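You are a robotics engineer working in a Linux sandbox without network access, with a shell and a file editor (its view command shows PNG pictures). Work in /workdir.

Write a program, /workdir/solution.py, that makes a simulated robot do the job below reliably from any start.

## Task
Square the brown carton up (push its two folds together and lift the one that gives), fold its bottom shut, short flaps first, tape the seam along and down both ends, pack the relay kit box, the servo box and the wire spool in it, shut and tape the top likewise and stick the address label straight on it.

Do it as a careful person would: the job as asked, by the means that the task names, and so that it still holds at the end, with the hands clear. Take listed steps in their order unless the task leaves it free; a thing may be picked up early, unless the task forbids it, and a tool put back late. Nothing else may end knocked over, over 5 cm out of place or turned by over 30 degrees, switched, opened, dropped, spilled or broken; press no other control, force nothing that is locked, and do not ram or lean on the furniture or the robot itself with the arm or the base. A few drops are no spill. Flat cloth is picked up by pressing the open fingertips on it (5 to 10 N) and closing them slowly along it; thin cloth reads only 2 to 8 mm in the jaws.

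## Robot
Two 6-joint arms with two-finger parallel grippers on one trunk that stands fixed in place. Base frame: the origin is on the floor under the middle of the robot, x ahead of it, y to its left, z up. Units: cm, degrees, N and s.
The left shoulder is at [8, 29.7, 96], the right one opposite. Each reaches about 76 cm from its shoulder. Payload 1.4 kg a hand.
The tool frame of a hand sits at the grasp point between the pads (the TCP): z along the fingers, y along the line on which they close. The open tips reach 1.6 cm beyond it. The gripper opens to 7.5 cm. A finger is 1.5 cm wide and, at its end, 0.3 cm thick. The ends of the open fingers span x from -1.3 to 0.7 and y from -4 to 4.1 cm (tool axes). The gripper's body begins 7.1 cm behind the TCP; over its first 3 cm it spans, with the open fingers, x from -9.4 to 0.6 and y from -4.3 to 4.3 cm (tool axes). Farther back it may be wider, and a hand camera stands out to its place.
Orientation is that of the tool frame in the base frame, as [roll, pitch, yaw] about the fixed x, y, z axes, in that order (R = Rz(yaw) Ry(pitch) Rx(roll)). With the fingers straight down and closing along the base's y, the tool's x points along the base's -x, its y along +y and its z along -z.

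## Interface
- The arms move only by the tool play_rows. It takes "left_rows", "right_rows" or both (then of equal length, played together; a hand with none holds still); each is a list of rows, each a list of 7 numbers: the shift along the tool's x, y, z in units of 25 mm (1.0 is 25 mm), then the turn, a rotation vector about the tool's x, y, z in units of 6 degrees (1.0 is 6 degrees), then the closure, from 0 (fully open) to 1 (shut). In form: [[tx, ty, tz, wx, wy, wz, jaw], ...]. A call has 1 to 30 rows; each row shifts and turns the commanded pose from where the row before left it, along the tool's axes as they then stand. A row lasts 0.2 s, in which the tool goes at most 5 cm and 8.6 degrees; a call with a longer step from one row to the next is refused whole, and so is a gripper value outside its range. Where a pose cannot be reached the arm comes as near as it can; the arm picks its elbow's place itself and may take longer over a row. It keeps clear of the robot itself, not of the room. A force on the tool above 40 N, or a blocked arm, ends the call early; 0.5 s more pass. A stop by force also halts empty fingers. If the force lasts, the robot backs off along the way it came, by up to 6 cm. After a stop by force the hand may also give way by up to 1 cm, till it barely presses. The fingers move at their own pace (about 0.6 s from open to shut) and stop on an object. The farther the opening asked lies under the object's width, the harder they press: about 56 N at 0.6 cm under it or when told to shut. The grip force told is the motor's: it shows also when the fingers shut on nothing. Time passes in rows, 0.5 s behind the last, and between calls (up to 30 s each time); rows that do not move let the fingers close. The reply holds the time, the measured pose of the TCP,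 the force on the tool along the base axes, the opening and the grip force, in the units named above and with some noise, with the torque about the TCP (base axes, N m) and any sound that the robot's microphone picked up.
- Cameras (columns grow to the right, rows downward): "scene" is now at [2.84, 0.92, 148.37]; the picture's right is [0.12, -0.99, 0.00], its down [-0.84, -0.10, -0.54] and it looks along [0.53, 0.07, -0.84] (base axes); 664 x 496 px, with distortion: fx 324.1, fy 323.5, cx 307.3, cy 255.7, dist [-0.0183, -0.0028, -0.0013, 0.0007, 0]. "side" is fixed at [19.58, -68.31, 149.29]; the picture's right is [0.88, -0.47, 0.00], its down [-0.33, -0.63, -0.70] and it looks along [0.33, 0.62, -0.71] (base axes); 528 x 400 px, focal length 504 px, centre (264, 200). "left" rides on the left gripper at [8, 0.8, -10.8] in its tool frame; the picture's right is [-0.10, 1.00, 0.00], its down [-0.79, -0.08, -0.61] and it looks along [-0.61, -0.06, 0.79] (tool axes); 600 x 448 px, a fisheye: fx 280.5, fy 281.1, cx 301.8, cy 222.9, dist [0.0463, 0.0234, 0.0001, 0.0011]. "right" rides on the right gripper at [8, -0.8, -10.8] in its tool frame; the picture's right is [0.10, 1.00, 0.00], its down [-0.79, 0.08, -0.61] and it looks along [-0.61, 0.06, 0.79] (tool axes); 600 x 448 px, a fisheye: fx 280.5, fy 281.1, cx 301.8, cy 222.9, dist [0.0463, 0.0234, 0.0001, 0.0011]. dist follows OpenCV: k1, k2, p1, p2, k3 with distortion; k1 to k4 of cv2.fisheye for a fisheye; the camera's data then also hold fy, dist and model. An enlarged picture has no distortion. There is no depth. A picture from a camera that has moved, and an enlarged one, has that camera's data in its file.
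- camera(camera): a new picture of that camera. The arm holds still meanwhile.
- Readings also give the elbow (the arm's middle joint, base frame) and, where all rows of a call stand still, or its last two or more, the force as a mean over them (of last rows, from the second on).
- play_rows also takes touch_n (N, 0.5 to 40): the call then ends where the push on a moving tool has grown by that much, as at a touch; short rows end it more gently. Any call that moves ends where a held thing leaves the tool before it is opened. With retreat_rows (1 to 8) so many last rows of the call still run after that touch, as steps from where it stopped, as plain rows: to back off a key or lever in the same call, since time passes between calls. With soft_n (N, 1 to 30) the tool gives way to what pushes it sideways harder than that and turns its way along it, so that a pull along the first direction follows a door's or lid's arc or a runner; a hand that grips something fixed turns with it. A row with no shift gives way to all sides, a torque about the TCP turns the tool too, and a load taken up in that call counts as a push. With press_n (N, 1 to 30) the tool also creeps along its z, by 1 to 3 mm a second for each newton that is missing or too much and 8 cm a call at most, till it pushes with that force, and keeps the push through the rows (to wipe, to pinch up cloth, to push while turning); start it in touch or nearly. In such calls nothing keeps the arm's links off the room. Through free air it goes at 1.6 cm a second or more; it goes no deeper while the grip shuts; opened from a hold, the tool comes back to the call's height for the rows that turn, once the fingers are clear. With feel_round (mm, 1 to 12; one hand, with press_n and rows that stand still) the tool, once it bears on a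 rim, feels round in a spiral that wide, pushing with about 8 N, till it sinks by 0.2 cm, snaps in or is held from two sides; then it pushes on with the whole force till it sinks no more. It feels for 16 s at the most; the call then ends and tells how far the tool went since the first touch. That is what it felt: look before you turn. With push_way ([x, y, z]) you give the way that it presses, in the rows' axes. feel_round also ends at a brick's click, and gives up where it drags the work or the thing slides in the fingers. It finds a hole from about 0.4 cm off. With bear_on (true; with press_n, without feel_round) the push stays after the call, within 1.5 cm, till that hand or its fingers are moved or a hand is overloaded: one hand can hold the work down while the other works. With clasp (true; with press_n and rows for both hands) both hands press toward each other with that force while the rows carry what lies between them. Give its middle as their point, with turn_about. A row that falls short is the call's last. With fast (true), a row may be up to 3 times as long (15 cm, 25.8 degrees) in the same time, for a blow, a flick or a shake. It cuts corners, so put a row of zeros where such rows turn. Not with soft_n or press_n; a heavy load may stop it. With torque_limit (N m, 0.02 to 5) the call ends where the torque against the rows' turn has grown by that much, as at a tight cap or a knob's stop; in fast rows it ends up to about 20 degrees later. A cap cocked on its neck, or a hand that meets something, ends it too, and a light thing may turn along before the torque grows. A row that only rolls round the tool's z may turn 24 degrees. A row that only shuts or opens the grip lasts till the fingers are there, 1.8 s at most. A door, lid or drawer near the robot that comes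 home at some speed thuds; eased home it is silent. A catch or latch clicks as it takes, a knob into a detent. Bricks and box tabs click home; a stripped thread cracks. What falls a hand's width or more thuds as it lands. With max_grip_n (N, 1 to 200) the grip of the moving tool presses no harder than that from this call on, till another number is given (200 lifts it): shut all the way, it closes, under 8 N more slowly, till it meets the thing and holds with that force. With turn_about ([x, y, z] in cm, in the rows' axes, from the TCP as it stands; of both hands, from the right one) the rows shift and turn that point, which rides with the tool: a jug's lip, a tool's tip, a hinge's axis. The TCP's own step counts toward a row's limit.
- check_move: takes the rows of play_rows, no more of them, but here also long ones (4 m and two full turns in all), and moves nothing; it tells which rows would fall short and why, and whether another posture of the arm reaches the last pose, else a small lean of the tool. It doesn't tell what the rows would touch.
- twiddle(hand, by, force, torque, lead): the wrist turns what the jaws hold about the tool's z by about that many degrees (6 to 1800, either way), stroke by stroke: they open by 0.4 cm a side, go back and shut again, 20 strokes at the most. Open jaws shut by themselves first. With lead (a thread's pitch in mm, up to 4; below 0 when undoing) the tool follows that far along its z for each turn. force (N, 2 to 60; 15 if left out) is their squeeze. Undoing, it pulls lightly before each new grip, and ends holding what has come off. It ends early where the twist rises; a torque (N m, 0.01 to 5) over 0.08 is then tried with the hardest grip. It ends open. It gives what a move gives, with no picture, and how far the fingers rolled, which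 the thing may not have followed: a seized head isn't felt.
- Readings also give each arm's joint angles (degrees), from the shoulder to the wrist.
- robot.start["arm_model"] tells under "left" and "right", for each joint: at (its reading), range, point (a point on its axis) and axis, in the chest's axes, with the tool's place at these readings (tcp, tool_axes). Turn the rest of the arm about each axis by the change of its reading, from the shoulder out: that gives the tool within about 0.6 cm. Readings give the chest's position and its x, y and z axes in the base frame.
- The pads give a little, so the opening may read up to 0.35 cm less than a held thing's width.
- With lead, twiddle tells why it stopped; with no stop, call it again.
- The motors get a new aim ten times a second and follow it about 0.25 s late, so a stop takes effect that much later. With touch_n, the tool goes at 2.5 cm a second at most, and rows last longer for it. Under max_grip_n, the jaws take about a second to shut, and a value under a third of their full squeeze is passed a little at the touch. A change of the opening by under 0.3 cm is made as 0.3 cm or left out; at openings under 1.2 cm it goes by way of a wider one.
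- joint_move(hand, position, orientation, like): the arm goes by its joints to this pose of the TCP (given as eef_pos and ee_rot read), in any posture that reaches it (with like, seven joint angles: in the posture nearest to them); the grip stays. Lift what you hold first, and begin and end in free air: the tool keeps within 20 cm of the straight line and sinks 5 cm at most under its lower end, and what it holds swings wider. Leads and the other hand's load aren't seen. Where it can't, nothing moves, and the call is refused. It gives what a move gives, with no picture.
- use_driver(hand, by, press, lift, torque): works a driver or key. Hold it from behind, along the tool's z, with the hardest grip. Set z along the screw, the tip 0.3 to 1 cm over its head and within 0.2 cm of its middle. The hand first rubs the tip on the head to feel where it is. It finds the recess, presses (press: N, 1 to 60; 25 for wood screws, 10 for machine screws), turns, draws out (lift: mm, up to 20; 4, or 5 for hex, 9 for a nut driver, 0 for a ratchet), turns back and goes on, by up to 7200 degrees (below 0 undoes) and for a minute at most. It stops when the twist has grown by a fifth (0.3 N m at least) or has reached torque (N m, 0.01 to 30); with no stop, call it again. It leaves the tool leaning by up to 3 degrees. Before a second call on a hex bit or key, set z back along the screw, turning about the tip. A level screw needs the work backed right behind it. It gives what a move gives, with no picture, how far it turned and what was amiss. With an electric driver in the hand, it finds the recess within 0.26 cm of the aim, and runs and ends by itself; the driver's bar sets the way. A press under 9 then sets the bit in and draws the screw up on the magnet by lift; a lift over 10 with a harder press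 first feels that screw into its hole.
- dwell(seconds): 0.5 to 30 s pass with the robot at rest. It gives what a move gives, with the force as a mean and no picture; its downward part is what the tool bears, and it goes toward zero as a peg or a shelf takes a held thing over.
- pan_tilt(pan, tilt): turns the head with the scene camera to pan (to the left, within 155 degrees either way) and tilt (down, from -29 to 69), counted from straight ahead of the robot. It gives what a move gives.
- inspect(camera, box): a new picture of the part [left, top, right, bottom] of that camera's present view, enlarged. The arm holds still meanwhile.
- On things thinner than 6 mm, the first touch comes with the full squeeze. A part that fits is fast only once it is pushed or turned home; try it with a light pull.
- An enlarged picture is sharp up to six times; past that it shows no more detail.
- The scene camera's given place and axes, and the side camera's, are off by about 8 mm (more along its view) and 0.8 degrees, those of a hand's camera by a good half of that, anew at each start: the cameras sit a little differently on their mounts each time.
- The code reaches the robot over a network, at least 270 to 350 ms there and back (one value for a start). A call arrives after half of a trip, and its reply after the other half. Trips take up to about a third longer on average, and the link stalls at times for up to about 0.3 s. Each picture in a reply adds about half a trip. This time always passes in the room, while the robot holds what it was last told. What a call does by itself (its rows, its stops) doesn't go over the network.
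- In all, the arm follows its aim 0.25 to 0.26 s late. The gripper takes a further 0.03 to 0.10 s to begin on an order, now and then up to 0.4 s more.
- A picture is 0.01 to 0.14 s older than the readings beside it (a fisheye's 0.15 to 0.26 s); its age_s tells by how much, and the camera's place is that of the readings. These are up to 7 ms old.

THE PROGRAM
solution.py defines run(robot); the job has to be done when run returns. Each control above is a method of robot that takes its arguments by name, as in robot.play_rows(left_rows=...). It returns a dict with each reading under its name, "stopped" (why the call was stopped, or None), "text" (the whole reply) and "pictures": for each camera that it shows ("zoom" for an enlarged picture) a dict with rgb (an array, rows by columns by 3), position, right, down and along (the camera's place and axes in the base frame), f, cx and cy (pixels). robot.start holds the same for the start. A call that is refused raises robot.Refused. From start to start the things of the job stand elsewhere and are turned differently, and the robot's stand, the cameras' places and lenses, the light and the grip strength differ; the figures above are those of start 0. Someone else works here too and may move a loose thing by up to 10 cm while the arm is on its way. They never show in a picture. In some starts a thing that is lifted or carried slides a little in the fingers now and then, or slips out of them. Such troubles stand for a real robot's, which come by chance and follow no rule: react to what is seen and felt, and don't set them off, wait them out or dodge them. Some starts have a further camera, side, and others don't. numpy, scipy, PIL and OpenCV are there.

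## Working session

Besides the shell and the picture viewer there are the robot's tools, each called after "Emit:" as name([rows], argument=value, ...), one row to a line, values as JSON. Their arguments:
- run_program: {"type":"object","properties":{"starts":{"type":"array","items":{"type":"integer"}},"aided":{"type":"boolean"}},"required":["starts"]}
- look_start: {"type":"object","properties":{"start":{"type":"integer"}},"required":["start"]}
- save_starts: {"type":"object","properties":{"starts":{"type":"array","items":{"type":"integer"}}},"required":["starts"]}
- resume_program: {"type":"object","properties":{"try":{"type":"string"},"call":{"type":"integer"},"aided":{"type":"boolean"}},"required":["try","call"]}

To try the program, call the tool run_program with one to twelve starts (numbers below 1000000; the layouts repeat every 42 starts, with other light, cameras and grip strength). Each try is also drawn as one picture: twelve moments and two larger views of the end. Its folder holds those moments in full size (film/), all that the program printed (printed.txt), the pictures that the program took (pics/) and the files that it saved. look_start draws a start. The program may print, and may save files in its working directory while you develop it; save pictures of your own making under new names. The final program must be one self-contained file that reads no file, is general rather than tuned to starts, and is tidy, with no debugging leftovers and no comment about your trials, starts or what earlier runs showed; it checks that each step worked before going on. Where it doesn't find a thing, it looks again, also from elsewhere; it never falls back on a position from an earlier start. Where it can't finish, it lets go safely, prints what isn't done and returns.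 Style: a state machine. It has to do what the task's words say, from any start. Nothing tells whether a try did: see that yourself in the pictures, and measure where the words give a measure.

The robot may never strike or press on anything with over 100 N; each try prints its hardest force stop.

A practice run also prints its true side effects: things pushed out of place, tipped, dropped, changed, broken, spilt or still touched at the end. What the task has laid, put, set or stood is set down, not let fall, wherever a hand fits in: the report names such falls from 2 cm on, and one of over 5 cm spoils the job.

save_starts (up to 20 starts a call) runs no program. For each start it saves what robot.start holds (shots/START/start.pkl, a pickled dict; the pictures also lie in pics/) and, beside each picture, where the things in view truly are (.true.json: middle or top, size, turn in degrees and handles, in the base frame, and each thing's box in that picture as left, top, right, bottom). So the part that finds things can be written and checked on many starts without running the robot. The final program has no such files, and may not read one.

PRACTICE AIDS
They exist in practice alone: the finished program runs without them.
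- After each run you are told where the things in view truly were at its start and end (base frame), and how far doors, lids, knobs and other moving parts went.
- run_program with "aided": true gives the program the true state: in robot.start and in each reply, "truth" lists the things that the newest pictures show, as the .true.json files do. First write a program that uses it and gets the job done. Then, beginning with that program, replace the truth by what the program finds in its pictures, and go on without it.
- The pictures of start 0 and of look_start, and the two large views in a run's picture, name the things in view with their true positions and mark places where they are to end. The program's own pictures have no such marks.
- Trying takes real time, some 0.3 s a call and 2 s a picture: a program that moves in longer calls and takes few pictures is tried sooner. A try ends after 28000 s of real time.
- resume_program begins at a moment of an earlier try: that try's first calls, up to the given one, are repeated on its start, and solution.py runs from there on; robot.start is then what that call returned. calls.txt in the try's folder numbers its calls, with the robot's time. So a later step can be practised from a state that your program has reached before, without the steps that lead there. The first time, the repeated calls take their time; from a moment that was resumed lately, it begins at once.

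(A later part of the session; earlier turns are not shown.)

```bash
cd /workdir; cat dev/harness.py | head -120; cat dev/x_txt.py; for d in runs/07[123]_*; do grep -H -i "stopped\|force stop\|stop by" $d/text.txt 2>/dev/null | cut -c1-260 | head -3; done | head -50
```

```text
# ================================================================ DEV HARNESS (not part of the final program)
import os, glob, pickle, copyreg, time, traceback
np.set_printoptions(precision=1, suppress=True, linewidth=200, legacy='1.25')
def startno():
    m = re.search(r'start(\d+)', os.getcwd()); return int(m.group(1)) if m else 0
def sig(r): return np.r_[r['time_s'] / 5, r['left_eef_pos'], r['right_eef_pos'], r['left_grip_width'], r['right_grip_width']]
def dump(c): return c and (c.place, c.tilt, c.corner, c.flaps, c.contents)
def show(c): return '%s t%d c%.0f f%s' % (c.place, c.tilt, c.corner, c.flaps.round().astype(int))
def in_hand(job, r):
    for h, v in job.held.items():
        t = next((t for t in r.get('truth') or [] if v.name in t['name'] and 'centre' in t), None)
        if t:
            p, R = as_true(h, (np.array(r[h + '_eef_pos']), Rotation.from_euler('xyz', r[h + '_ee_rot'], degrees=True).as_matrix()), ARM_ERRORS[h])
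            yield '%s%s g%.0f' % (v.name[:3], v.grip.R @ (R.T @ (np.array(t['centre']) - p)) + v.grip.at, r[h + '_grip_force'])
class Spy:
    def __init__(s, robot): s.robot, s.start, s.Refused, s.n, s.truth, s.fresh, s.heard = robot, robot.start, robot.Refused, 0, {}, {}, []
    def __getattr__(s, name):
        def call(**k):
            s.n += 1; r = getattr(s.robot, name)(**k)
            if 'left_eef_pos' in r:
                with open('text.txt', 'a') as f: say('@%d %s' % (s.n, name), {a: b for a, b in k.items() if 'rows' not in a}, *['%s m%s aim%s F%s w%.1f' % (h[0], np.array(r[h + '_eef_pos']), s.job.arms.aim[h][0], np.array(r[h + '_force']), r[h + '_grip_width']) for h in HANDS], r['stopped'] or '', *re.findall('heard:.*', r['text']), *in_hand(s.job, r), file=f)
            if r.get('pictures'):
                s.fresh = {t['name']: t for t in r.get('truth') or []}; s.truth.update(s.fresh)
                for kind, pic in r['pictures'].items(): s.job.log(kind, pic)
            if r.get('stopped') and 'touch' not in r['stopped'] and 'as was asked' not in r['stopped']: print('  STOP@%d' % s.n, r['stopped'][:110])
            if 'out of reach' in r['text'] or 'would meet' in r['text']: print('  SHORT@%d' % s.n, [l for l in r['text'].split('\n') if 'reach' in l or 'meet' in l][0][:230], [np.round(r[h + '_joint angles']) for h in HANDS])
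            s.heard += [l[7:] for l in r['text'].split('\n') if l.startswith('heard')]
            return r
        return call
NAMES = ['brown carton' + (' %s wall' % w if w != 'front' else '') for w in ('front', 'right', 'back', 'left')] + \
        ['brown carton %s %s flap' % (w, e) for e in ('bottom', 'top') for w in ('front', 'right', 'back', 'left')]
def true_carton(T, expected, flipped):
    have = [k for k in range(12) if NAMES[k] in T and 'centre' in T[NAMES[k]]]
    if len(have) < 2: return None
    P = np.array([T[NAMES[k]]['centre'] for k in have]); old = expected.other_end().flaps if flipped else expected.flaps
    fl = [T[NAMES[k]]['now'] if k in have else None for k in range(4, 12)]
    fl = [f if f is not None else (fl[(k + 2) % 4 + k // 4 * 4] or old[k]) for k, f in enumerate(fl)]
    cs = [180 - T[n]['now'] if 'back' in n else T[n]['now'] for n in NAMES[1:4] if n in T]
    corner = cs[0] if cs else expected.corner
    best = None
    for tilt in (0, 90, -90, 180):
        M = Carton(vec(0, 0, 0), tilt, corner, fl).middles[have]; a, b = M - M.mean(0), P - P.mean(0)
        h = np.degrees(np.arctan2((a[:, 0] * b[:, 1] - a[:, 1] * b[:, 0]).sum(), (a[:, :2] * b[:, :2]).sum()))
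        t = P.mean(0) - rz(h) @ M.mean(0); e = np.abs(M @ rz(h).T + [t[0], t[1], 0] - P).mean()
        if best is None or e < best[0]: best = (e, Carton(vec(t[0], t[1], h), tilt, corner, fl))
    c = best[1].other_end() if flipped else best[1]
    if best[0] > .3: print('   (truth misfit %.1f)' % best[0])
    if c.tilt == 0: return c.facing(expected.place[2])
    if c.tilt == -expected.tilt: c = Carton(c.place + vec(0, 0, 180), -c.tilt, c.corner, c.flaps[[2, 3, 0, 1, 6, 7, 4, 5]])
    return c.but(place=vec(*c.place[:2], expected.place[2] + wrap(c.place[2] - expected.place[2])))
class DevJob(Job):
    def log(s, kind, pic):
        pic = dict(pic); pic['rgb'] = cv2.imencode('.jpg', pic['rgb'], [1, 95])[1]
        with open('looks.pkl', 'ab') as f:
            pickle.dump(('hand' if kind in HANDS else kind, s.machine.state, pic, s.eyes.mount, s.eyes.grey, np.vstack([s.arms.balls(h) for h in HANDS]), dict(s.room.places),
                         {h: s.arms.pose(h) for h in HANDS}, dump(s.carton), s.robot.fresh, dict(n=s.robot.n, cam=kind, aim=dict(s.arms.aim), opening={h: s.arms.opening(h) for h in HANDS}, bottom_done=s.bottom_done,
                         held={h: (v.name, tuple(v.grip), v.place) for h, v in s.held.items()}, read={h: s.arms.reading(h) for h in HANDS}, errors=dict(ARM_ERRORS), hand_mounts=dict(s.eyes.hand_mounts))), f)
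    def calibrate(s):
        r = Job.calibrate(s); print('  errors', *[np.r_[ARM_ERRORS[h], s.eyes.hand_mounts[h]] for h in HANDS]); return r
    def look(s, *guesses, **k):
        before = s.carton
        shot = Job.look(s, *guesses, **k)
        t = true_carton(s.robot.fresh, s.carton, s.bottom_done)
        if VERBOSE and np.abs(before.points - s.carton.points).max() > .6: print('  see', show(s.carton), 'off', s.carton.place - before.place)
        if t is not None and np.abs(t.points - s.carton.points)[:4].max() > .8: print('  TRUE', show(t), 'seen', show(s.carton))
        elif t is not None and np.abs(t.flaps - s.carton.flaps)[:4].max() > 4: print('  true flaps', t.flaps[:4].round().astype(int))
        if s.carton.contents or s.machine.state == 'check_in': print('  in', *['%s%s' % (n[:3], np.r_[(np.array(s.robot.fresh[n]['centre']) - s.carton.at(0, 0, -DEPTH / 2)) @ s.carton.R, wrap(s.robot.fresh[n]['yaw'] - s.carton.place[2], 180), s.robot.fresh[n].get('tilt', 0)]) for n in ITEMS if n in s.robot.fresh and np.linalg.norm(s.robot.fresh[n]['centre'] - s.carton.centre) < 12])
        return shot
    def close_look(s, hand, name):
        off = Job.close_look(s, hand, name); print('  close', name[:5], off[:2]); return off
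    def bring(s, *a, **k):
        t = time.process_time(); p = Job.bring(s, *a, **k); print('  bring', s.carton.place, '%.1f cpu%.0f' % (p.score, time.process_time() - t)); return p
    def save(s):
        s.arms.play({LEFT: [s.arms.aim[LEFT]]})
        d = {k: v for k, v in s.__dict__.items() if k not in ('robot', 'arms', 'eyes', 'room', 'carton', 'held', 'machine')}
        v = s.eyes.view
        with open('state4.pkl', 'ab') as f:
            pickle.dump((sig(s.arms.reply), d, dump(s.carton), s.room.__dict__, (s.arms.aim, s.arms.jaw, s.arms.load, s.arms.astray), (s.eyes.mount, s.eyes.grey, v and v.picture), s.robot.n,
                         {h: (v.name, tuple(v.grip), v.place) for h, v in s.held.items()}, s.machine.state, dict(ARM_ERRORS), s.eyes.hand_mounts), f)
    def restore(s):
        for f in sorted(glob.glob('/workdir/runs/*_start%d/state4.pkl' % startno()))[::-1]:
            with open(f, 'rb') as fh:
                while True:
                    try: e = pickle.load(fh)
                    except EOFError: break
                    if np.abs(e[0] - sig(s.robot.start)).max() < .5:
                        s.__dict__.update({k: v for k, v in e[1].items()}); s.carton = e[2] and Carton(*e[2]); s.room.__dict__.update(e[3])
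                        s.arms.aim, s.arms.jaw, s.arms.load, s.arms.astray = e[4]; s.eyes.mount, s.eyes.grey, pic = e[5]; s.eyes.view = pic and s.eyes._shot(pic); s.robot.n = e[6]
                        s.held = {h: Held(v[0], Grip(*v[1]), v[2]) for h, v in e[7].items()}; s.machine.state = e[8]
                        if len(e) > 9: ARM_ERRORS.update({h: np.r_[v, np.zeros(9 - len(v))] for h, v in e[9].items()}); s.eyes.hand_mounts = e[10]
                        return True
        print('NO SAVED STATE')
say = print
def print(*a):
    with open('log.txt', 'a') as f:
        say(*a, file=f)
        if a and re.match(r'[\w ]+: ', str(a[0])) and a[0][0] != ' ':
            TROUBLES.append(a[0][:70])
            if sys.exc_info()[0] and not issubclass(sys.exc_info()[0], Failed): say(traceback.format_exc()[-1200:], file=f)
import sys
TROUBLES = []
_go0, _sight0 = Stroke.go, Stroke.sight
def _go1(s, x, z, e, push=(0, 0), step=0.5):
    r = _go0(s, x, z, e, push, step)
    with open('tape.txt', 'a') as f: say('@%d go %.1f %.1f e%d %s sd%.1f m%s' % (s.arms.robot.n, x, z, e, vec(*push), s.side, (s.roller() - s.carton.on_top(0, 0)) @ s.carton.R), *re.findall('heard:(.*)', s.arms.reply['text']), file=f)
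    return r
def _sight1(s): r = _sight0(s); print('  aside %.1f' % s.aside, r); return r
Stroke.go, Stroke.sight = _go1, _sight1
def LOG(what, value, shrink, arms, tips):
    T = {t['name']: t for t in arms.reply.get('truth') or []}; w = T.get('brown carton right wall') or T.get('brown carton left wall')
    with open('sq.txt', 'a') as f: say(what, value, 'th', w and w['now'], 'shr %.1f' % shrink, 'L', arms.point(LEFT) - tips[LEFT], 'R', arms.point(RIGHT) - tips[RIGHT], 'F', np.array(arms.reply['right_force']), 'w', arms.opening(RIGHT), T.get('brown carton', {}).get('foot_top_z'), file=f)
def run(robot):
    spy = Spy(robot); spy.job = job = DevJob(spy); job.machine = m = Machine(job)
    if robot.start['time_s'] > 0: job.restore()
    RESUMED(job); t0 = time.time()
    stop = lambda: STOP_AT in (m.state, (m.state, job.bottom_done))
    try:
        while m.state and not stop() and sum(m.failures.values()) <= MAX_FAILS:
_play0 = Arms.play
def _play1(s, *a, **k):
    ok = _play0(s, *a, **k)
    if 'touch_n' in k or s.robot.n in (36,): say(s.robot.n, s.reply['text'], s.reply['stopped'], file=open('full.txt', 'a'))
    if s.robot.n > 36: s.robot.job.machine.failures['x'] = 10; raise Moved('over')
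    return ok
Arms.play = _play1
runs/071_start16/text.txt:@71 play_rows {} l m[38.4  7.3 75. ] aim[38.7  6.8 74.4] F[-1.5  1.1  3.5] w0.0 r m[ 45.3 -33.7  76.1] aim[ 45.4 -34.3  75.1] F[-0.9 -2.3  2.7] w1.0 stopped in row 2 (left hand): the force on the tool passed its limit at 50 N (the rea
runs/071_start16/text.txt:@72 play_rows {} l m[38.5  7.3 74.8] aim[38.7  6.8 74.4] F[-5.1  3.4  7.1] w0.0 r m[ 45.3 -33.7  76.1] aim[ 45.4 -34.3  75.4] F[-1.4 -1.7  3.5] w1.0 stopped in row 1 (left hand): the force on the tool passed its limit at 40 N (the rea
runs/071_start16/text.txt:@105 play_rows {} l m[ 35.1 -13.3  87.4] aim[ 34.8 -14.3  88. ] F[-0.6 -1.5 -1. ] w1.3 r m[ 42.8 -29.5 140.4] aim[ 42.6 -30.  140.1] F[-0.4  0.1  0.2] w1.0 stopped in row 7 (left hand): the held thing left the tool; the commanded pose
runs/071_start19/text.txt:@101 play_rows {} l m[ 42.7  29.6 140.8] aim[ 42.6  30.  140.1] F[0.5 0.  0.8] w0.0 r m[ 29.4 -11.8  86.1] aim[ 29.1 -13.   85.2] F[ 0.9 -0.6  3. ] w2.1 stopped in row 1 (right hand): the held thing left the tool; the commanded pose i
runs/071_start19/text.txt:@103 play_rows {} l m[ 42.7  29.6 140.8] aim[ 42.8  30.  140.3] F[-0.8  0.8 -3. ] w0.0 r m[ 31.1 -11.3  90.2] aim[ 30.8 -13.   89.9] F[-0.2  0.5  0.4] w1.4 stopped in row 9 (right hand): the held thing left the tool; the commanded pos
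runs/071_start19/text.txt:@129 play_rows {} l m[33.8 -0.2 90. ] aim[33.7  0.  89.8] F[ 0.  -0.3  1.3] w2.0 r m[ 32.8 -18.4  89.8] aim[ 31.7 -19.4  89.9] F[ 0.3 -1.1  1.8] w2.2 stopped in row 2 (left hand): the held thing left the tool; the commanded pose is no
runs/071_start21/text.txt:@195 play_rows {} l m[ 42.2  30.8 139.1] aim[ 42.6  30.  140.1] F[-1.2 -0.2 -0.5] w0.0 r m[ 32.1 -19.6  91.2] aim[ 31.5 -20.   91.1] F[-0.2  1.5  0.3] w1.4 stopped in row 9 (right hand): the held thing left the tool; the commanded pos
runs/071_start21/text.txt:@221 play_rows {} l m[ 35.2 -14.2  90.5] aim[ 34.6 -15.7  89.7] F[-2.2  4.4  0.3] w2.1 r m[ 28.3 -34.2  89.3] aim[ 27.7 -34.   89.9] F[ 0.8 -0.5  0.6] w2.0 stopped in row 2 (right hand): the held thing left the tool; the commanded pos
runs/071_start29/text.txt:@102 play_rows {} l m[ 42.7  29.9 138.8] aim[ 42.6  30.  140.1] F[-0.1  0.6  0.3] w0.0 r m[ 31.9 -15.1  84.4] aim[ 32.2 -15.1  84.9] F[ 0.2 -0.1 -1.4] w2.2 stopped in row 1 (right hand): the held thing left the tool; the commanded pos
runs/071_start29/text.txt:@138 play_rows {} l m[41.1 -0.8 90.2] aim[41.5 -2.  89.8] F[-2.6  2.4  0.2] w2.0 r m[ 35.9 -20.4  89.8] aim[ 35.9 -20.8  89.9] F[ 0.3 -0.5  0.8] w2.1 stopped in row 1 (left hand): the held thing left the tool; the commanded pose is no
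runs/071_start37/text.txt:@114 play_rows {} l m[ 41.9  29.6 141.1] aim[ 42.6  30.  140.1] F[ 0.1 -0.6 -0.6] w0.0 r m[ 39.7 -14.7  88. ] aim[ 39.6 -14.6  89.1] F[-0.1  0.7  0.8] w1.3 stopped in row 7 (right hand): the held thing left the tool; the commanded pos
runs/071_start40/text.txt:@113 play_rows {} l m[30.5 -9.2 90. ] aim[31.  -8.9 87.9] F[ 0.3 -2.   1.3] w2.3 r m[ 42.1 -29.8 140.1] aim[ 42.6 -30.  140.1] F[ 0.9 -0.9 -1.1] w1.0 stopped in row 3 (left hand): the held thing left the tool; the commanded pose is no
runs/071_start40/text.txt:@115 play_rows {} l m[31.5 -9.3 93.4] aim[32.  -8.9 91.9] F[-0.1 -0.8 -1.3] w1.3 r m[ 42.2 -29.8 140.1] aim[ 42.5 -30.2 139.8] F[ 0.4 -0.6 -0.5] w1.0 stopped in row 7 (left hand): the held thing left the tool; the commanded pose is no
runs/071_start40/text.txt:@151 play_rows {} l m[36.5  4.2 90.3] aim[36.5  5.1 89.9] F[ 0.9 -1.5  1.6] w2.0 r m[ 33.1 -14.1  90.2] aim[ 33.3 -14.2  89.9] F[-1.2 -1.4  0.3] w2.1 stopped in row 2 (left hand): the held thing left the tool; the commanded pose is no
runs/071_start7/text.txt:@156 play_rows {} l m[36.  -4.4 90.3] aim[35.9 -2.9 89.9] F[0.5 1.1 1.3] w2.0 r m[ 33.2 -22.6  90.1] aim[ 33.6 -22.4  89.8] F[-1.2  0.   2. ] w2.1 stopped in row 2 (right hand): the held thing left the tool; the commanded pose is now t
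runs/072_start16/text.txt:@71 play_rows {} l m[39.1  6.9 75. ] aim[38.8  6.8 74.5] F[-2.3  2.3  3.9] w0.0 r m[ 45.4 -34.1  76.1] aim[ 45.3 -34.4  74.9] F[-0.5 -2.2  1.5] w1.0 stopped in row 2 (left hand): the force on the tool passed its limit at 46 N (the rea
runs/072_start16/text.txt:@104 play_rows {} l m[ 34.2 -13.4  85.4] aim[ 33.4 -14.   85.2] F[-0.6  1.2  0.6] w2.2 r m[ 42.3 -29.3 140.8] aim[ 43.  -29.6 140.2] F[-0.2  0.  -1.2] w1.0 stopped in row 1 (left hand): the held thing left the tool; the commanded pose
runs/072_start16/text.txt:@106 play_rows {} l m[ 35.2 -12.9  89. ] aim[ 34.4 -13.9  89.2] F[-0.4 -0.8 -0.4] w1.4 r m[ 42.3 -29.3 140.8] aim[ 43.1 -29.8 140.4] F[ 0.2  0.7 -0.3] w1.0 stopped in row 8 (left hand): the held thing left the tool; the commanded pose
runs/072_start17/text.txt:@101 play_rows {} l m[28.9 -5.  90.2] aim[30.1 -4.2 88.4] F[-0.4  0.4  0.3] w2.1 r m[ 41.8 -29.7 142.7] aim[ 45.3 -30.1 140.7] F[ 1.  -0.6  1.6] w1.0 stopped in row 2 (left hand): the held thing left the tool; the commanded pose is no
runs/072_start17/text.txt:@103 play_rows {} l m[29.7 -4.9 93.8] aim[31.  -4.1 92.4] F[ 0.  -0.1  0.3] w1.3 r m[ 41.9 -29.6 142.7] aim[ 45.3 -29.8 140.6] F[2.  0.  4.1] w1.0 stopped in row 8 (left hand): the held thing left the tool; the commanded pose is now t
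runs/072_start21/text.txt:@231 play_rows {} l m[ 32.3 -13.4  90.4] aim[ 31.2 -14.1  89.7] F[-1.4  2.7  1. ] w2.0 r m[ 26.  -33.6  90. ] aim[ 26.  -32.9  89.9] F[ 0.9 -1.2  0.1] w2.2 stopped in row 1 (left hand): the held thing left the tool; the commanded pose
runs/072_start21/text.txt:@453 play_rows {} l m[ 41.9  30.2 138.7] aim[ 41.   30.4 140. ] F[ 0.9 -0.4  0.6] w0.0 r m[ 41.9 -27.8  95.8] aim[ 40.7 -25.7  89.1] F[-9.4 -0.6 11.4] w6.6 stopped in row 4 (right hand): the force on the tool passed its limit at 50 N 
runs/072_start23/text.txt:@104 play_rows {} l m[ 29.  -14.3  85.9] aim[ 29.1 -14.7  85.5] F[ 2.1 -0.1 -1. ] w2.2 r m[ 42.3 -29.9 143.1] aim[ 45.9 -30.2 140.1] F[-0.1 -0.9  0.3] w1.0 stopped in row 3 (left hand): the held thing left the tool; the commanded pose
runs/072_start23/text.txt:@131 play_rows {} l m[34.6  5.  90.4] aim[34.9  4.8 89.8] F[-1.3  1.1  1. ] w2.1 r m[ 30.8 -12.9  90.3] aim[ 31.3 -14.4  89.9] F[ 0.2 -0.6  0.6] w2.1 stopped in row 2 (left hand): the held thing left the tool; the commanded pose is no
runs/072_start25/text.txt:@74 play_rows {} l m[46.1  9.9 74. ] aim[44.5  8.5 75.3] F[-1.5  3.5  2.4] w0.0 r m[ 48.9 -28.6  75.5] aim[ 47.5 -27.1  75.9] F[-3.3 -1.4  2.9] w1.0 stopped in row 4 (right hand): the force on the tool passed its limit at 40 N (the re
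runs/072_start25/text.txt:@101 play_rows {} l m[ 42.7  30.3 138.2] aim[ 40.5  30.4 140.3] F[ 1.7 -0.1  0.6] w0.0 r m[ 40.3 -12.8  84.6] aim[ 39.6 -12.8  85.1] F[-2.2  0.9 -1.4] w2.2 stopped in row 3 (right hand): the held thing left the tool; the commanded pos
runs/072_start25/text.txt:@103 play_rows {} l m[ 42.7  30.3 138.2] aim[ 40.6  30.4 140.5] F[-0.3 -0.1  0.3] w0.0 r m[ 41.  -12.6  87.8] aim[ 40.6 -12.8  89.1] F[-0.2  0.7  0.4] w1.4 stopped in row 7 (right hand): the held thing left the tool; the commanded pos
runs/072_start30/text.txt:@116 play_rows {} l m[ 41.8  29.7 140.9] aim[ 42.7  29.8 140.3] F[-0.2 -0.1 -0.2] w0.0 r m[ 34.4 -14.8  88.5] aim[ 34.4 -15.4  89. ] F[-0.7 -0.8  2. ] w1.3 stopped in row 6 (right hand): the held thing left the tool; the commanded pos
runs/072_start30/text.txt:@427 play_rows {} l m[41.1  6.2 83.3] aim[41.2  6.  82.7] F[ 1.1 -0.2  0.5] w2.1 r m[ 32.7 -12.   82.9] aim[ 32.4 -12.4  82.7] F[-0.2  0.2  2.7] w1.9 stopped in row 1 (right hand): the held thing left the tool; the commanded pose is n
runs/072_start32/text.txt:@71 play_rows {} l m[33.8  9.3 77.2] aim[34.6  9.9 75.4] F[ 0.6 -0.2 -7.5] w0.0 r m[ 43.7 -31.1  76.2] aim[ 43.7 -30.9  75.7] F[ 1.6 -1.  -3. ] w1.0 stopped in row 7 (left hand): the force on the tool passed its limit at 40 N (the rea
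runs/072_start32/text.txt:@72 play_rows {} l m[36.5  9.2 76.8] aim[34.6  9.9 74.7] F[-20.5  13.7  25.7] w0.0 r m[ 43.5 -31.   75.7] aim[ 43.7 -30.9  75.1] F[-3.5  1.2  0.8] w1.0 stopped in row 2 (left hand): the force on the tool passed its limit at 52 N (the 
runs/072_start32/text.txt:@77 play_rows {} l m[38.5  9.4 76.7] aim[35.8 10.6 74.1] F[-19.7  17.4  29.3] w0.0 r m[ 43.8 -27.9  76.2] aim[ 43.6 -28.5  75.9] F[ 2.7 -5.7  3.6] w0.0 stopped in row 4 (left hand): the force on the tool passed its limit at 56 N (the 
runs/072_start33/text.txt:@78 play_rows {} l m[46.7  3.8 75.5] aim[45.3  2.6 75.1] F[-3.   2.8  2.2] w0.0 r m[ 41.3 -34.9  76.4] aim[ 41.  -32.6  75.8] F[-2.3 -1.4  4.1] w1.0 stopped in row 4 (right hand): the force on the tool passed its limit at 40 N (the re
runs/072_start33/text.txt:@156 play_rows {} l m[40.5 -0.1 90.5] aim[40.7 -0.7 89.8] F[-0.5  1.7  0.7] w2.0 r m[ 29.8 -16.3  90.1] aim[ 30.4 -17.3  89.9] F[-0.5 -0.2  1.8] w2.0 stopped in row 1 (left hand): the held thing left the tool; the commanded pose is no
runs/072_start33/text.txt:@454 play_rows {} l m[41.   1.8 83.3] aim[41.5  1.1 82.7] F[ 0.7 -0.4  0.9] w2.0 r m[ 26.4 -10.8  83.2] aim[ 27.2 -12.3  82.7] F[-1.7 -0.8  2.2] w2.3 stopped in row 1 (left hand): the held thing left the tool; the commanded pose is no
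runs/072_start34/text.txt:@148 play_rows {} l m[39.2 -4.5 90.9] aim[40.  -3.5 89.8] F[ 3.3 -3.6  1.8] w2.0 r m[ 35.  -22.1  89.8] aim[ 35.3 -22.5  89.9] F[-0.2  0.3  0.8] w2.1 stopped in row 2 (left hand): the held thing left the tool; the commanded pose is no
runs/072_start37/text.txt:@146 play_rows {} l m[38.9 -4.7 91.1] aim[39.6 -4.5 89.8] F[-0.4  0.7  0.6] w1.9 r m[ 32.7 -23.1  89.9] aim[ 33.2 -23.   89.9] F[ 0.1 -0.4  1.4] w1.9 stopped in row 2 (left hand): the held thing left the tool; the commanded pose is no
runs/072_start37/text.txt:@302 play_rows {} l m[ 42.3  29.6 140.5] aim[ 43.4  29.2 139.7] F[0.  0.3 0.4] w0.0 r m[ 33.9 -13.8  91. ] aim[ 33.4 -13.5  92.4] F[0.9 0.4 0.1] w1.2 stopped in row 6 (right hand): the held thing left the tool; the commanded pose is n
runs/072_start40/text.txt:@114 play_rows {} l m[ 42.6  29.9 141.6] aim[ 43.7  29.9 139.6] F[ 0.1 -1.3 -0.3] w0.0 r m[ 32.9 -14.3  90.9] aim[ 32.5 -15.2  89.8] F[-0.4  0.3  0.2] w1.4 stopped in row 10 (right hand): the held thing left the tool; the commanded po
runs/072_start40/text.txt:@139 play_rows {} l m[30.5  1.4 90.6] aim[31.   2.1 89.9] F[ 4.6 -3.9  3.4] w2.1 r m[ 26.8 -16.9  90.1] aim[ 27.  -17.   89.9] F[1.8 0.4 1.8] w2.0 stopped in row 1 (right hand): the held thing left the tool; the commanded pose is now 
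runs/072_start40/text.txt:@288 play_rows {} l m[ 42.5  29.6 141.3] aim[ 43.7  29.9 139.6] F[-0.3 -0.4 -0.5] w0.0 r m[31.2 -7.1 91.9] aim[31.5 -8.  92.4] F[-0.3  0.5  1.1] w1.3 stopped in row 6 (right hand): the held thing left the tool; the commanded pose is n
runs/073_start0/text.txt:@71 play_rows {} l m[37.   9.8 76.5] aim[37.4 10.6 74.5] F[-0.1  0.7  2.2] w0.0 r m[ 53.3 -27.5  75.7] aim[ 53.1 -28.2  75. ] F[ 0.5 -0.2 -0.2] w1.0 stopped in row 1 (left hand): the force on the tool passed its limit at 46 N (the read
runs/073_start1/text.txt:@328 play_rows {} l m[ 42.7  30.1 141.7] aim[ 44.2  30.5 139.7] F[-0.2 -0.1  0.6] w0.0 r m[ 33.8 -14.   92.8] aim[ 34.6 -14.6  92.4] F[-0.5  0.2  0.7] w1.3 stopped in row 6 (right hand): the held thing left the tool; the commanded pose
runs/073_start2/text.txt:@90 play_rows {} l m[57.   5.3 75.4] aim[55.2  3.8 74.5] F[0.4 1.9 1.6] w0.0 r m[ 47.  -31.7  75.6] aim[ 46.6 -30.   75.9] F[-5.  -0.5  3.4] w1.0 stopped in row 4 (right hand): the force on the tool passed its limit at 40 N (the readin
runs/073_start2/text.txt:@301 play_rows {} l m[ 42.2  29.8 139.8] aim[ 42.   29.6 140.3] F[-0.1  0.   0.6] w0.0 r m[ 37.5 -11.2  89.6] aim[ 36.5 -11.1  89.2] F[-0.3  0.1 -0.5] w2.2 stopped in row 2 (right hand): the held thing left the tool; the commanded pose
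runs/073_start2/text.txt:@303 play_rows {} l m[ 42.2  29.7 139.8] aim[ 42.3  29.7 140.5] F[-0.3  0.5 -0.1] w0.0 r m[ 38.  -11.1  92.6] aim[ 37.5 -11.1  93.2] F[0.5 0.3 0. ] w1.3 stopped in row 5 (right hand): the held thing left the tool; the commanded pose is
runs/073_start21/text.txt:@417 play_rows {} l m[ 41.8  29.8 138.6] aim[ 40.9  30.4 140.1] F[-0.1 -0.6 -1.5] w0.0 r m[ 30.9 -19.4  90.7] aim[ 31.2 -20.   89.2] F[ 0.1 -1.   2.3] w2.2 stopped in row 3 (right hand): the held thing left the tool; the commanded pos
runs/073_start21/text.txt:@419 play_rows {} l m[ 41.8  29.8 138.6] aim[ 40.7  30.  139.8] F[-0.1 -0.9 -0.5] w0.0 r m[ 31.6 -19.7  94.2] aim[ 32.2 -20.2  93.2] F[ 0.6  1.5 -0.9] w1.4 stopped in row 8 (right hand): the held thing left the tool; the commanded pos
runs/073_start21/text.txt:@548 play_rows {} l m[39.3 -4.5 83.4] aim[38.4 -5.3 82.7] F[-0.7  2.3  0.1] w2.0 r m[ 36.4 -24.6  83.1] aim[ 36.5 -24.8  82.7] F[-0.2  0.6  1.7] w2.1 stopped in row 1 (left hand): the held thing left the tool; the commanded pose is no
runs/073_start23/text.txt:@104 play_rows {} l m[ 29.6 -16.7  85.2] aim[ 29.5 -17.3  84.9] F[1.1 1.1 0. ] w2.2 r m[ 42.1 -29.9 143. ] aim[ 45.9 -30.2 139.9] F[0.8 0.2 0.6] w1.3 stopped in row 3 (left hand): the held thing left the tool; the commanded pose is no
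```

```bash
cd /workdir; sed -n 120,150p dev/harness.py; grep -H "passed its limit" runs/07[123]_*/text.txt | sed 's/ play_rows {}//; s/runs\///; s/text.txt://; s/: the force on the tool passed its limit//' | cut -c1-215; echo; sed -n 62,80p runs/072_start32/text.txt | cut -c1-170; grep -n "@" runs/072_start32/log.txt | head -8; grep -h "passed its limit" runs/072_start32/text.txt | head -1
```

```text
        while m.state and not stop() and sum(m.failures.values()) <= MAX_FAILS:
            job.save(); print('%s @%d t=%d' % (m.state, spy.n, job.arms.reply['time_s']), *Counter(' '.join(spy.heard).replace(',', '').split()).items()); spy.heard.clear()
            m.step()
    except Exception: print(traceback.format_exc()[-900:])
    job.save(); print('end %s @%d t=%d real=%d cpu=%d' % (m.state, spy.n, job.arms.reply['time_s'], time.time() - t0, time.process_time()), *spy.heard)
    say('end', m.state, job.bottom_done, TROUBLES[:4])
    if QUIET: robot.pan_tilt(pan=150, tilt=-25)
VERBOSE, STOP_AT, MAX_FAILS, QUIET = True, 'never', 2.9, True
RESUMED = lambda job: None
071_start16/@71 l m[38.4  7.3 75. ] aim[38.7  6.8 74.4] F[-1.5  1.1  3.5] w0.0 r m[ 45.3 -33.7  76.1] aim[ 45.4 -34.3  75.1] F[-0.9 -2.3  2.7] w1.0 stopped in row 2 (left hand) at 50 N (the readings are from after t
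071_start16/@72 l m[38.5  7.3 74.8] aim[38.7  6.8 74.4] F[-5.1  3.4  7.1] w0.0 r m[ 45.3 -33.7  76.1] aim[ 45.4 -34.3  75.4] F[-1.4 -1.7  3.5] w1.0 stopped in row 1 (left hand) at 40 N (the readings are from after t
072_start16/@71 l m[39.1  6.9 75. ] aim[38.8  6.8 74.5] F[-2.3  2.3  3.9] w0.0 r m[ 45.4 -34.1  76.1] aim[ 45.3 -34.4  74.9] F[-0.5 -2.2  1.5] w1.0 stopped in row 2 (left hand) at 46 N (the readings are from after t
072_start21/@453 l m[ 41.9  30.2 138.7] aim[ 41.   30.4 140. ] F[ 0.9 -0.4  0.6] w0.0 r m[ 41.9 -27.8  95.8] aim[ 40.7 -25.7  89.1] F[-9.4 -0.6 11.4] w6.6 stopped in row 4 (right hand) at 50 N (the readings are from
072_start25/@74 l m[46.1  9.9 74. ] aim[44.5  8.5 75.3] F[-1.5  3.5  2.4] w0.0 r m[ 48.9 -28.6  75.5] aim[ 47.5 -27.1  75.9] F[-3.3 -1.4  2.9] w1.0 stopped in row 4 (right hand) at 40 N (the readings are from after 
072_start32/@71 l m[33.8  9.3 77.2] aim[34.6  9.9 75.4] F[ 0.6 -0.2 -7.5] w0.0 r m[ 43.7 -31.1  76.2] aim[ 43.7 -30.9  75.7] F[ 1.6 -1.  -3. ] w1.0 stopped in row 7 (left hand) at 40 N (the readings are from after t
072_start32/@72 l m[36.5  9.2 76.8] aim[34.6  9.9 74.7] F[-20.5  13.7  25.7] w0.0 r m[ 43.5 -31.   75.7] aim[ 43.7 -30.9  75.1] F[-3.5  1.2  0.8] w1.0 stopped in row 2 (left hand) at 52 N (the readings are from afte
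072_start32/@77 l m[38.5  9.4 76.7] aim[35.8 10.6 74.1] F[-19.7  17.4  29.3] w0.0 r m[ 43.8 -27.9  76.2] aim[ 43.6 -28.5  75.9] F[ 2.7 -5.7  3.6] w0.0 stopped in row 4 (left hand) at 56 N (the readings are from afte
072_start33/@78 l m[46.7  3.8 75.5] aim[45.3  2.6 75.1] F[-3.   2.8  2.2] w0.0 r m[ 41.3 -34.9  76.4] aim[ 41.  -32.6  75.8] F[-2.3 -1.4  4.1] w1.0 stopped in row 4 (right hand) at 40 N (the readings are from after 
073_start0/@71 l m[37.   9.8 76.5] aim[37.4 10.6 74.5] F[-0.1  0.7  2.2] w0.0 r m[ 53.3 -27.5  75.7] aim[ 53.1 -28.2  75. ] F[ 0.5 -0.2 -0.2] w1.0 stopped in row 1 (left hand) at 46 N (the readings are from after th
073_start2/@90 l m[57.   5.3 75.4] aim[55.2  3.8 74.5] F[0.4 1.9 1.6] w0.0 r m[ 47.  -31.7  75.6] aim[ 46.6 -30.   75.9] F[-5.  -0.5  3.4] w1.0 stopped in row 4 (right hand) at 40 N (the readings are from after the 
073_start38/@83 l m[41.4  2.3 76.3] aim[41.7  2.7 74.8] F[-2.7  3.1  6. ] w0.0 r m[ 38.9 -39.4  76.6] aim[ 39.3 -38.7  75. ] F[-5.7 -3.8  9.1] w1.3 stopped in row 3 (right hand) at 41 N (the readings are from after 
073_start41/@78 l m[44.6  1.1 76.1] aim[44.5  1.1 74.8] F[ 8.9 -2.3  0.3] w0.0 r m[ 35.3 -35.2  76. ] aim[ 34.5 -33.1  75.9] F[-2.7  0.9  3.3] w1.0 stopped in row 4 (right hand) at 40 N (the readings are from after 

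@89 play_rows {} l m[36.4  9.1 77. ] aim[36.1  9.3 75. ] F[-3.2  7.2  0.6] w0.0 r m[ 42.9 -19.7  88.9] aim[ 41.9 -19.6  88.3] F[ 2.  -5.1  1.8] w1.0 
@90 play_rows {} l m[36.4  9.2 76.9] aim[36.1  9.5 74.8] F[-6.7  5.5 10. ] w0.0 r m[ 41.9 -15.9  90.4] aim[ 41.5 -16.2  89.7] F[ 7.5 -3.   2.5] w1.0 
@91 play_rows {} l m[36.5  9.1 76.9] aim[36.1  9.5 74.8] F[-6.8  6.3  8.6] w0.0 r m[ 40.9 -12.   90.8] aim[ 41.  -12.3  90.2] F[ 4.4 -3.3  2.1] w1.0 
@92 play_rows {} l m[36.5  9.1 77. ] aim[36.1  9.5 74.8] F[-7.5  7.1  8.1] w0.0 r m[40.6 -9.6 90.7] aim[40.7 -9.7 90. ] F[-4.1 -4.8  2.3] w1.0 
@93 play_rows {} l m[36.4  9.1 76.9] aim[36.1  9.5 74.8] F[-5.   8.9  6.4] w0.0 r m[40.3 -8.6 89.8] aim[40.5 -7.9 89.6] F[ 1.4 -7.3  3.9] w1.0 
@94 dwell {'seconds': 12} l m[36.5  9.1 76.9] aim[36.1  9.5 74.8] F[-4.9  8.4  8.1] w0.0 r m[40.4 -8.5 89.8] aim[40.5 -7.9 89.6] F[ 1.1 -7.   4.4] w1.0 
@95 play_rows {} l m[36.6  9.1 77. ] aim[36.9  9.9 75.2] F[-0.4  0.8  0. ] w0.0 r m[ 43.1 -24.1  86.1] aim[ 43.  -24.1  85.6] F[-1.1  1.   3. ] w1.0 
@96 play_rows {} l m[36.8 11.  79.7] aim[36.6 11.6 77.7] F[ 2.  -2.4 -5.8] w0.0 r m[ 43.4 -26.7  89.7] aim[ 43.4 -26.5  89.6] F[ 0.1  0.4 -3.7] w1.0 
@97 play_rows {} l m[ 43.3  30.7 141.9] aim[ 43.9  30.1 139.6] F[ 4.4 -0.6  6.1] w0.0 r m[ 42.1 -29.8 141.4] aim[ 43.7 -30.  140.1] F[-1.3 -1.  -5. ] w1.0 
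@98 joint_move {'hand': 'left', 'position': [42.48827256963918, 29.994273927669656, 141.7064384440283], 'like': [-0.14180344850510634, -10.525637562589568, 0.0, 60.462935
@99 joint_move {'hand': 'right', 'position': [42.22724112483981, -29.805074137988655, 141.3696696663707], 'like': [0.560378143166786, -10.197380515551169, 0.0, 59.0585060
@101 play_rows {} l m[ 42.6  29.9 141.9] aim[ 43.9  30.1 139.6] F[1.6 0.  5.1] w0.0 r m[ 42.2 -29.8 141.2] aim[ 43.7 -30.  140.1] F[1.3 0.  4.3] w1.0 
@102 play_rows {} l m[ 29.4 -12.4  87.2] aim[ 30.8 -11.6  85.5] F[-0.5  0.2  4.5] w6.5 r m[ 42.2 -29.7 141.2] aim[ 43.7 -30.  140.1] F[ 0.5 -1.4  2. ] w1.0 
@104 play_rows {} l m[ 34.1 -11.1  87.2] aim[ 35.2 -10.8  85.5] F[-2.1  5.   4.1] w6.5 r m[ 42.2 -29.7 141.2] aim[ 43.7 -30.  140.1] F[-0.1 -1.5  2. ] w1.0 
@105 play_rows {} l m[ 34.1 -11.3  87.3] aim[ 35.2 -10.8  85.5] F[-1.6  3.3  4.4] w2.2 r m[ 42.2 -29.7 141.2] aim[ 43.7 -30.  140.1] F[ 1.4 -0.5  1.8] w1.0 
@106 play_rows {} l m[ 34.6 -11.1  90.4] aim[ 35.5 -10.7  88.6] F[ 0.2  0.  -5.4] w1.3 r m[ 42.2 -29.7 141.2] aim[ 43.7 -30.  140.1] F[ 0.  -0.5  1.1] w1.0 
@107 play_rows {} l m[ 34.7 -11.3  90.8] aim[ 35.5 -10.7  88.6] F[-0.1 -0.9 -3.4] w0.5 r m[ 42.2 -29.7 141.2] aim[ 43.7 -30.  140.1] F[ 0.1 -0.5  1.5] w1.0 
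@108 play_rows {} l m[46.5 -7.8 98.8] aim[47.3 -7.2 97.4] F[-9.5  5.4 -3.7] w0.2 r m[ 42.2 -29.7 141.2] aim[ 43.7 -30.  140.1] F[-0.2 -0.9  0.4] w1.0 
@109 play_rows {} l m[46.6 -8.  98.9] aim[47.3 -7.2 97.4] F[-8.4  5.4 -3. ] w3.4 r m[ 42.2 -29.7 141.2] aim[ 43.7 -30.  140.1] F[ 0.  -1.   0.6] w1.0 
1:survey @1 t=0
2:calibrate @12 t=20
4:calibrate @30 t=67
6:calibrate @48 t=114
8:park_gun @49 t=115
10:square_up @65 t=149
11:  STOP@71 stopped in row 7 (left hand): the force on the tool passed its limit at 40 N (the readings are from after the 
12:  STOP@72 stopped in row 2 (left hand): the force on the tool passed its limit at 52 N (the readings are from after the 
@71 play_rows {} l m[33.8  9.3 77.2] aim[34.6  9.9 75.4] F[ 0.6 -0.2 -7.5] w0.0 r m[ 43.7 -31.1  76.2] aim[ 43.7 -30.9  75.7] F[ 1.6 -1.  -3. ] w1.0 stopped in row 7 (left hand): the force on the tool passed its limit at 40 N (the readings are from after the stop); the commanded pose is now the measured one
```

```bash
cd /workdir; cat src/b_arm.py; cat src/g_room.py
```

```text
# ---------------------------------------------------------------- the arms: kinematics and shape

LIMITS = np.array([[-148, 173], [-88, 118], [2, 175], [-88, 88], [2, 178], [-118, 118]], float)
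STIFFNESS = vec(280, 280, 280, 13.5, 13.5, 13.5)        # of the joints, N m / rad
LEVERS = vec(55, 55, 45, 30, 25, 18)                    # cm that the hand sweeps per radian of a joint
TIP = vec(0, 0, 1.6)                                    # the fingertips in the tool frame
DOWN = np.diag([-1.0, 1.0, -1.0])                       # fingers down, hand camera toward the robot
PLATE = Box([0, 0, 81.5], [15.5, 45, 5.3])              # the arms stand on it
BODY = [Box([0, 0, 81.3], [17, 42, 5]), Box([-7, 0, 115], [6, 6, 35], corner=6),
        *[Box([4.5, y, 95], [8.8, 8.8, 9], corner=8.8) for y in (-30, 30)]]
FINGER = np.array([(.4, .15, 1.4, .25), (-.3, .15, 1.4, .25), (.4, .35, 0, .4), (-1.4, .35, 0, .4),
                   (.1, .7, -2, .75), (-1.4, .7, -2, .75), (-2.8, .7, -2, .75), (-.3, 1.2, -4.2, 1.2),
                   (-2.8, 1.2, -4.2, 1.2), (-5.3, 1.2, -4.2, 1.2), (-7.8, 1.4, -5.8, 1.3)])
PALM = np.array([(x, y, -7.5, 1.5) for x in (-8, -5.5, -3, -.4) for y in (-3.1, 0, 3.1)]
                + [(-4.2, 0, z, 2.9) for z in (-10.5, -13.5, -16.6)] + [(-7.7, 0, -9.5, 1.8)]
                + [(x, 0, -12.2, .9) for x in (0, 2, 4, 6)] + [(9, 0, -12, 1.9)])
TIP_BALLS, FINGER_BALLS = 8, 22                         # so many leading balls of a hand are fingertips and fingers
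UP_TO_WRIST = slice(-10)
ARM_ERRORS = {hand: np.zeros(9) for hand in HANDS}      # true joint angles and place of an arm, less the read ones; measured in each run


def shoulder_base(hand):
    return vec(6, 30 * SIGN[hand], 96) + ARM_ERRORS[hand][6:]


def forward(hand, q):
    """Joint points, joint axes, TCP and tool axes for joint angles (..., 6)."""
    q, s = np.asarray(q, float), SIGN[hand]
    a = [q[..., k, None] for k in range(6)]
    out = cos(a[0]) * X - s * sin(a[0]) * Y
    across = np.cross(Z, out)
    base = shoulder_base(hand) + 0 * out
    shoulder = base + 2 * out
    elbow = shoulder + 26.4 * (sin(a[1]) * out + cos(a[1]) * Z)
    fore = a[1] + a[2]
    wrist = elbow + 24.5 * (sin(fore) * out + cos(fore) * Z) + 6 * (sin(fore) * Z - cos(fore) * out)
    pitch = fore + a[3] - 90
    link, up = cos(pitch) * out - sin(pitch) * Z, sin(pitch) * out + cos(pitch) * Z
    hub = wrist + 7.4 * link
    z = sin(a[4]) * link - s * cos(a[4]) * across
    x = -cos(a[5]) * up + s * sin(a[5]) * np.cross(z, up)
    points = np.stack([base, shoulder, elbow, wrist, hub, hub], -2)
    axes = np.stack([-s * Z + 0 * out, across, across, across, s * up, -s * z], -2)
    return points, axes, hub + 16.63 * z + 4.4 * x, np.stack([x, np.cross(z, x), z], -1)


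def inverse(hand, p, R):
    """Joint angles for tool poses, and how many degrees they keep from the joints' ends."""
    s, x, z = SIGN[hand], R[..., 0], R[..., 2]
    hub = p - 4.4 * x - 16.63 * z - shoulder_base(hand)
    radius = np.hypot(hub[..., 0], hub[..., 1])
    out = hub * vec(1, 1, 0) / radius[..., None]
    pitch = np.arctan2(-z[..., 2], (z * out).sum(-1))
    side = np.arcsin(np.clip((z * np.cross(Z, out)).sum(-1), -1, 1))
    r, h = radius - 2 - 7.4 * np.cos(pitch), hub[..., 2] + 7.4 * np.sin(pitch)
    upper, fore = 26.4, np.hypot(24.5, 6)
    bend = np.arccos(np.clip((r * r + h * h - upper ** 2 - fore ** 2) / (2 * upper * fore), -1, cos(16)))
    q2 = np.arctan2(r, h) - np.arctan2(fore * np.sin(bend), upper + fore * np.cos(bend))
    q4 = bend + np.arctan2(6, 24.5)
    x0 = -np.sin(pitch)[..., None] * out - np.cos(pitch)[..., None] * Z
    roll = np.arctan2((x * np.cross(z, x0)).sum(-1), (x * x0).sum(-1))
    q = np.degrees(np.stack([-s * np.arctan2(hub[..., 1], hub[..., 0]), q2, q4,
                             wrap(np.pi / 2 + pitch - q2 - q4, 2 * np.pi), np.pi / 2 + s * side, -s * roll], -1))
    stretch = 8 * (upper + fore - 0.5 - np.hypot(r, h))
    low, high = joint_ends(hand)
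    return q, np.minimum(np.minimum(q - low, high - q).min(-1), stretch)


def joint_ends(hand, margin=0.0):
    return (LIMITS + (margin, -margin)).T + ARM_ERRORS[hand][:6]


def nearest_pose(hand, q):
    """The tool's pose at joint angles that are kept off their ends."""
    return forward(hand, np.clip(q, *joint_ends(hand, 1)))[2:]


def as_true(hand, pose, errors):
    """The pose that the tool truly has when it reads so."""
    now = ARM_ERRORS[hand][6:]
    p, R = forward(hand, inverse(hand, pose[0] + now, pose[1])[0] + errors[:6])[2:]
    return p - now + errors[6:], R


def as_read(hand, pose):
    """The pose that the tool reads when it truly stands so."""
    p, R = forward(hand, inverse(hand, *pose)[0] - ARM_ERRORS[hand][:6])[2:]
    return p - ARM_ERRORS[hand][6:], R


def arm_balls(hand, q, opening=0.0, load=()):
    """Balls (..., n, 4) that cover the hand, what it carries, and the arm."""
    points, axes, p, R = forward(hand, q)
    fingers = np.stack([FINGER, FINGER * vec(1, -1, 1, 1)], 1).reshape(-1, 4)
    local = np.vstack([fingers, PALM, np.reshape(load, (-1, 4))])
    side = np.sign(local[:, 1:2]) * (np.arange(len(local)) < FINGER_BALLS)[:, None] * Y / 2
    shoulder, elbow, wrist, hub = (points[..., k, :] for k in (1, 2, 3, 4))
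    across, up = axes[..., 1, :], SIGN[hand] * axes[..., 4, :]
    crook = elbow + 6 * np.cross(unit(wrist - elbow), across)
    links = [(hub + k * up, 3.2) for k in (4, 7)] + [(wrist + k * across, 3.3) for k in (-1.5, 1.5)]
    links += [((wrist + hub) / 2 + 5 * up, 3.0)]
    links += [(crook + (wrist - crook) * k, 3.7) for k in (0, .2, .4, .6, .8)]
    links += [(shoulder + (elbow - shoulder) * k, 4.3) for k in (.2, .4, .6, .8, 1)]
    centres = np.concatenate([p[..., None, :] + (local[:, :3] + np.multiply.outer(opening, side)) @ np.swapaxes(R, -1, -2),
                              np.stack([c for c, _ in links], -2)], -2)
    radii = np.r_[local[:, 3], [r for _, r in links]]
    return np.concatenate([centres, np.broadcast_to(radii[:, None], centres.shape[:-1] + (1,))], -1)


def body_gap(hand, q, opening):
    """How far a hand keeps from the robot's body, as the controller reckons it from the readings."""
    errors = ARM_ERRORS[hand]
    return gap(arm_balls(hand, q - errors[:6], opening)[..., UP_TO_WRIST, :] - np.r_[errors[6:], 0], BODY)


def outreach(hand, q):
    """How far the wrist stands out from the upright axis that the arm swings about."""
    points = forward(hand, q)[0] - shoulder_base(hand)
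    return (points[..., 4, :] * unit(points[..., 1, :])).sum(-1)


def pressing(hand, pose, force, at=TIP):
    """The pose to command so that the soft joints stand at `pose` while the point `at` pushes with `force`."""
    q = inverse(hand, *pose)[0]
    points, axes, p, R = forward(hand, q)
    torque = np.cross(axes, (p + R @ at - points) / 100) @ np.asarray(force, float)
    return nearest_pose(hand, q + np.degrees(torque / STIFFNESS))


def pointing(yaw, pitch, roll=0):
    """Tool axes with the fingers toward `yaw`, `pitch` below level; at roll 0 the hand camera is underneath."""
    return rz(yaw) @ ry(np.asarray(pitch) - 90) @ DOWN @ rz(roll)


def tip_at(point, R):
    return point - R @ TIP, R


# ---------------------------------------------------------------- what stands where

SOLIDS = {                                              # centre, half sizes and corner radius, in a thing's own axes
    **{name: [(half[2] * Z, half, half[0] * (name == SPOOL))] for name, (_, half) in ITEMS.items()},
    'label': [((3.4, 0, 3.8), (5.1, 6, 3.8), 0), ((0, 0, 3.8), (5.7, 3.8, 3.8), 0)],
    'gun': [((0, 0, 2.5), (6.3, 1.1, 2.5), 0), ((12.9, 1.45, 3), (5.3, 5.3, 3), 5.3), ((19.5, -2.3, 2.9), (5, 3.6, 2.9), 1)],
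    'leaflet': [((11 + 1.2 * k, 0, 2.2 + 4.4 * k), (11 - 0.4 * k, 22, 2.3), 0) for k in range(6)],
    'wall': [((0, 20, 30), (150, 20, 80), 0)],
}


class Room:
    """The places (x, y, heading) of the things, and of the table's near edge, heading across the table."""

    def __init__(self):
        self.places, self.edge = {}, None

    def boxes(self, *without):
        """The table, followed by the things on it."""
        return [Box([50, 0, TABLE - 20], [200, 200, 20])] + [box for name in self.places if name not in without for box in self.solids(name)]

    def solids(self, name):
        place = self.places[name]
        return [Box(placed(np.array(centre, float), place), half, rz(place[2]), corner) for centre, half, corner in SOLIDS[name]]

    def on_table(self, points):
        return (points - vec(*self.edge[:2], TABLE)) @ rz(self.edge[2])[:, 0]

    def footing(self, carton):
        """How far the middles of the panels that the carton rests on lie inside the table's edge."""
        return self.on_table(carton.feet()).min()

    def room_round(self, carton):
        """How far the carton keeps from the things, the robot and the table's edge."""
        return min(gap(np.insert(carton.frame(), 3, 0, axis=-1), self.boxes()[1:] + [PLATE]), self.footing(carton) + 0.5)

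    def lets_through(self, course):
        need = min(0.8, self.room_round(course[0]) - 0.3)
        return all(self.room_round(carton) > need for carton in course[1:])


class Courses:
    """Candidate courses of poses (candidate, step) for one hand, with the room (cm) that the tightest pose of each leaves.

    Six degrees of a joint's play count as a centimetre."""

    def __init__(self, hand, p, R, cost=0.0, opening=0.0, load=()):
        self.hand, self.opening, self.load = hand, opening, load
        self.p = np.broadcast_to(p, np.broadcast_shapes(p.shape, R.shape[:-1]))
        self.R = np.broadcast_to(R, self.p.shape + (3,))
        self.q, spare = inverse(hand, self.p, self.R)
        self.room = np.minimum(spare, 84 - np.abs(self.q[..., 4] - 90)).min(-1) / 6
        self.cost, self.checks = cost + 0 * self.room, []
        self.clear([PLATE])

    def clear(self, boxes, steps=slice(None), part=slice(None), weight=1.0, slack=0.0):
        """Asks that a part of the arm keeps clear of the boxes at some steps."""
        self.checks.append((boxes, steps, part, weight, slack))
        return self

    def ranked(self, count=1, enough=2.0):
        """The best courses; the checks are made lazily, most promising courses first."""
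        hope = np.minimum(self.room, enough) - self.cost
        order = [k for k in np.argsort(-hope) if self.room[k] > 0]
        found = []
        for first in range(0, len(order), 60):
            some = order[first:first + 60]
            if len(found) == count and found[-1].score >= hope[some[0]]:
                break
            balls, room = arm_balls(self.hand, self.q[some], self.opening, self.load), self.room[some]
            for boxes, steps, part, weight, slack in self.checks:
                alive = room > 0
                if alive.any():
                    room[alive] = np.minimum(room[alive], weight * (gap(balls[alive][:, steps, part], boxes).min(-1) + slack))
            alive = room > 0
            if alive.any():
                room[alive] = np.minimum(room[alive], 2 * body_gap(self.hand, self.q[some][alive], self.opening).min(-1) + 0.4)
            found += [Plan(min(r, enough) - self.cost[k], {self.hand: list(zip(self.p[k], self.R[k]))}, b, k)
                      for k, r, b in zip(some, room, balls) if r > 0]
            found = sorted(found, key=lambda plan: -plan.score)[:count]
        return found

    def best(self, enough=2.0):
        return (self.ranked(1, enough) or [None])[0]


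Plan = namedtuple('Plan', 'score poses balls number goal', defaults=(None,) * 3)     # poses: a course for each hand
FINGERS, BEYOND_FINGERS = slice(TIP_BALLS, FINGER_BALLS), slice(FINGER_BALLS, None)


def top(plans, goal=None):
    best = max((plan for plan in plans if plan), key=lambda plan: plan.score, default=None)
    return best._replace(goal=goal) if best and goal else best


def best_pair(first, second, count, goal=None):
    """The best two courses that keep the hands apart when they are played together."""
    ones = first.ranked(count)
    twos = second.ranked(count) if ones else []
    best = None
    for a, b in sorted(((a, b) for a in ones for b in twos), key=lambda two: -two[0].score - two[1].score)[:200]:
        apart = ball_gap(a.balls, b.balls).min() - 0.5
        score = min(a.score, b.score, apart)
        if apart > 0 and (best is None or score > best.score):
            best = Plan(score, {**a.poses, **b.poses}, goal=goal)
            if score < apart:
                break
    return best
```

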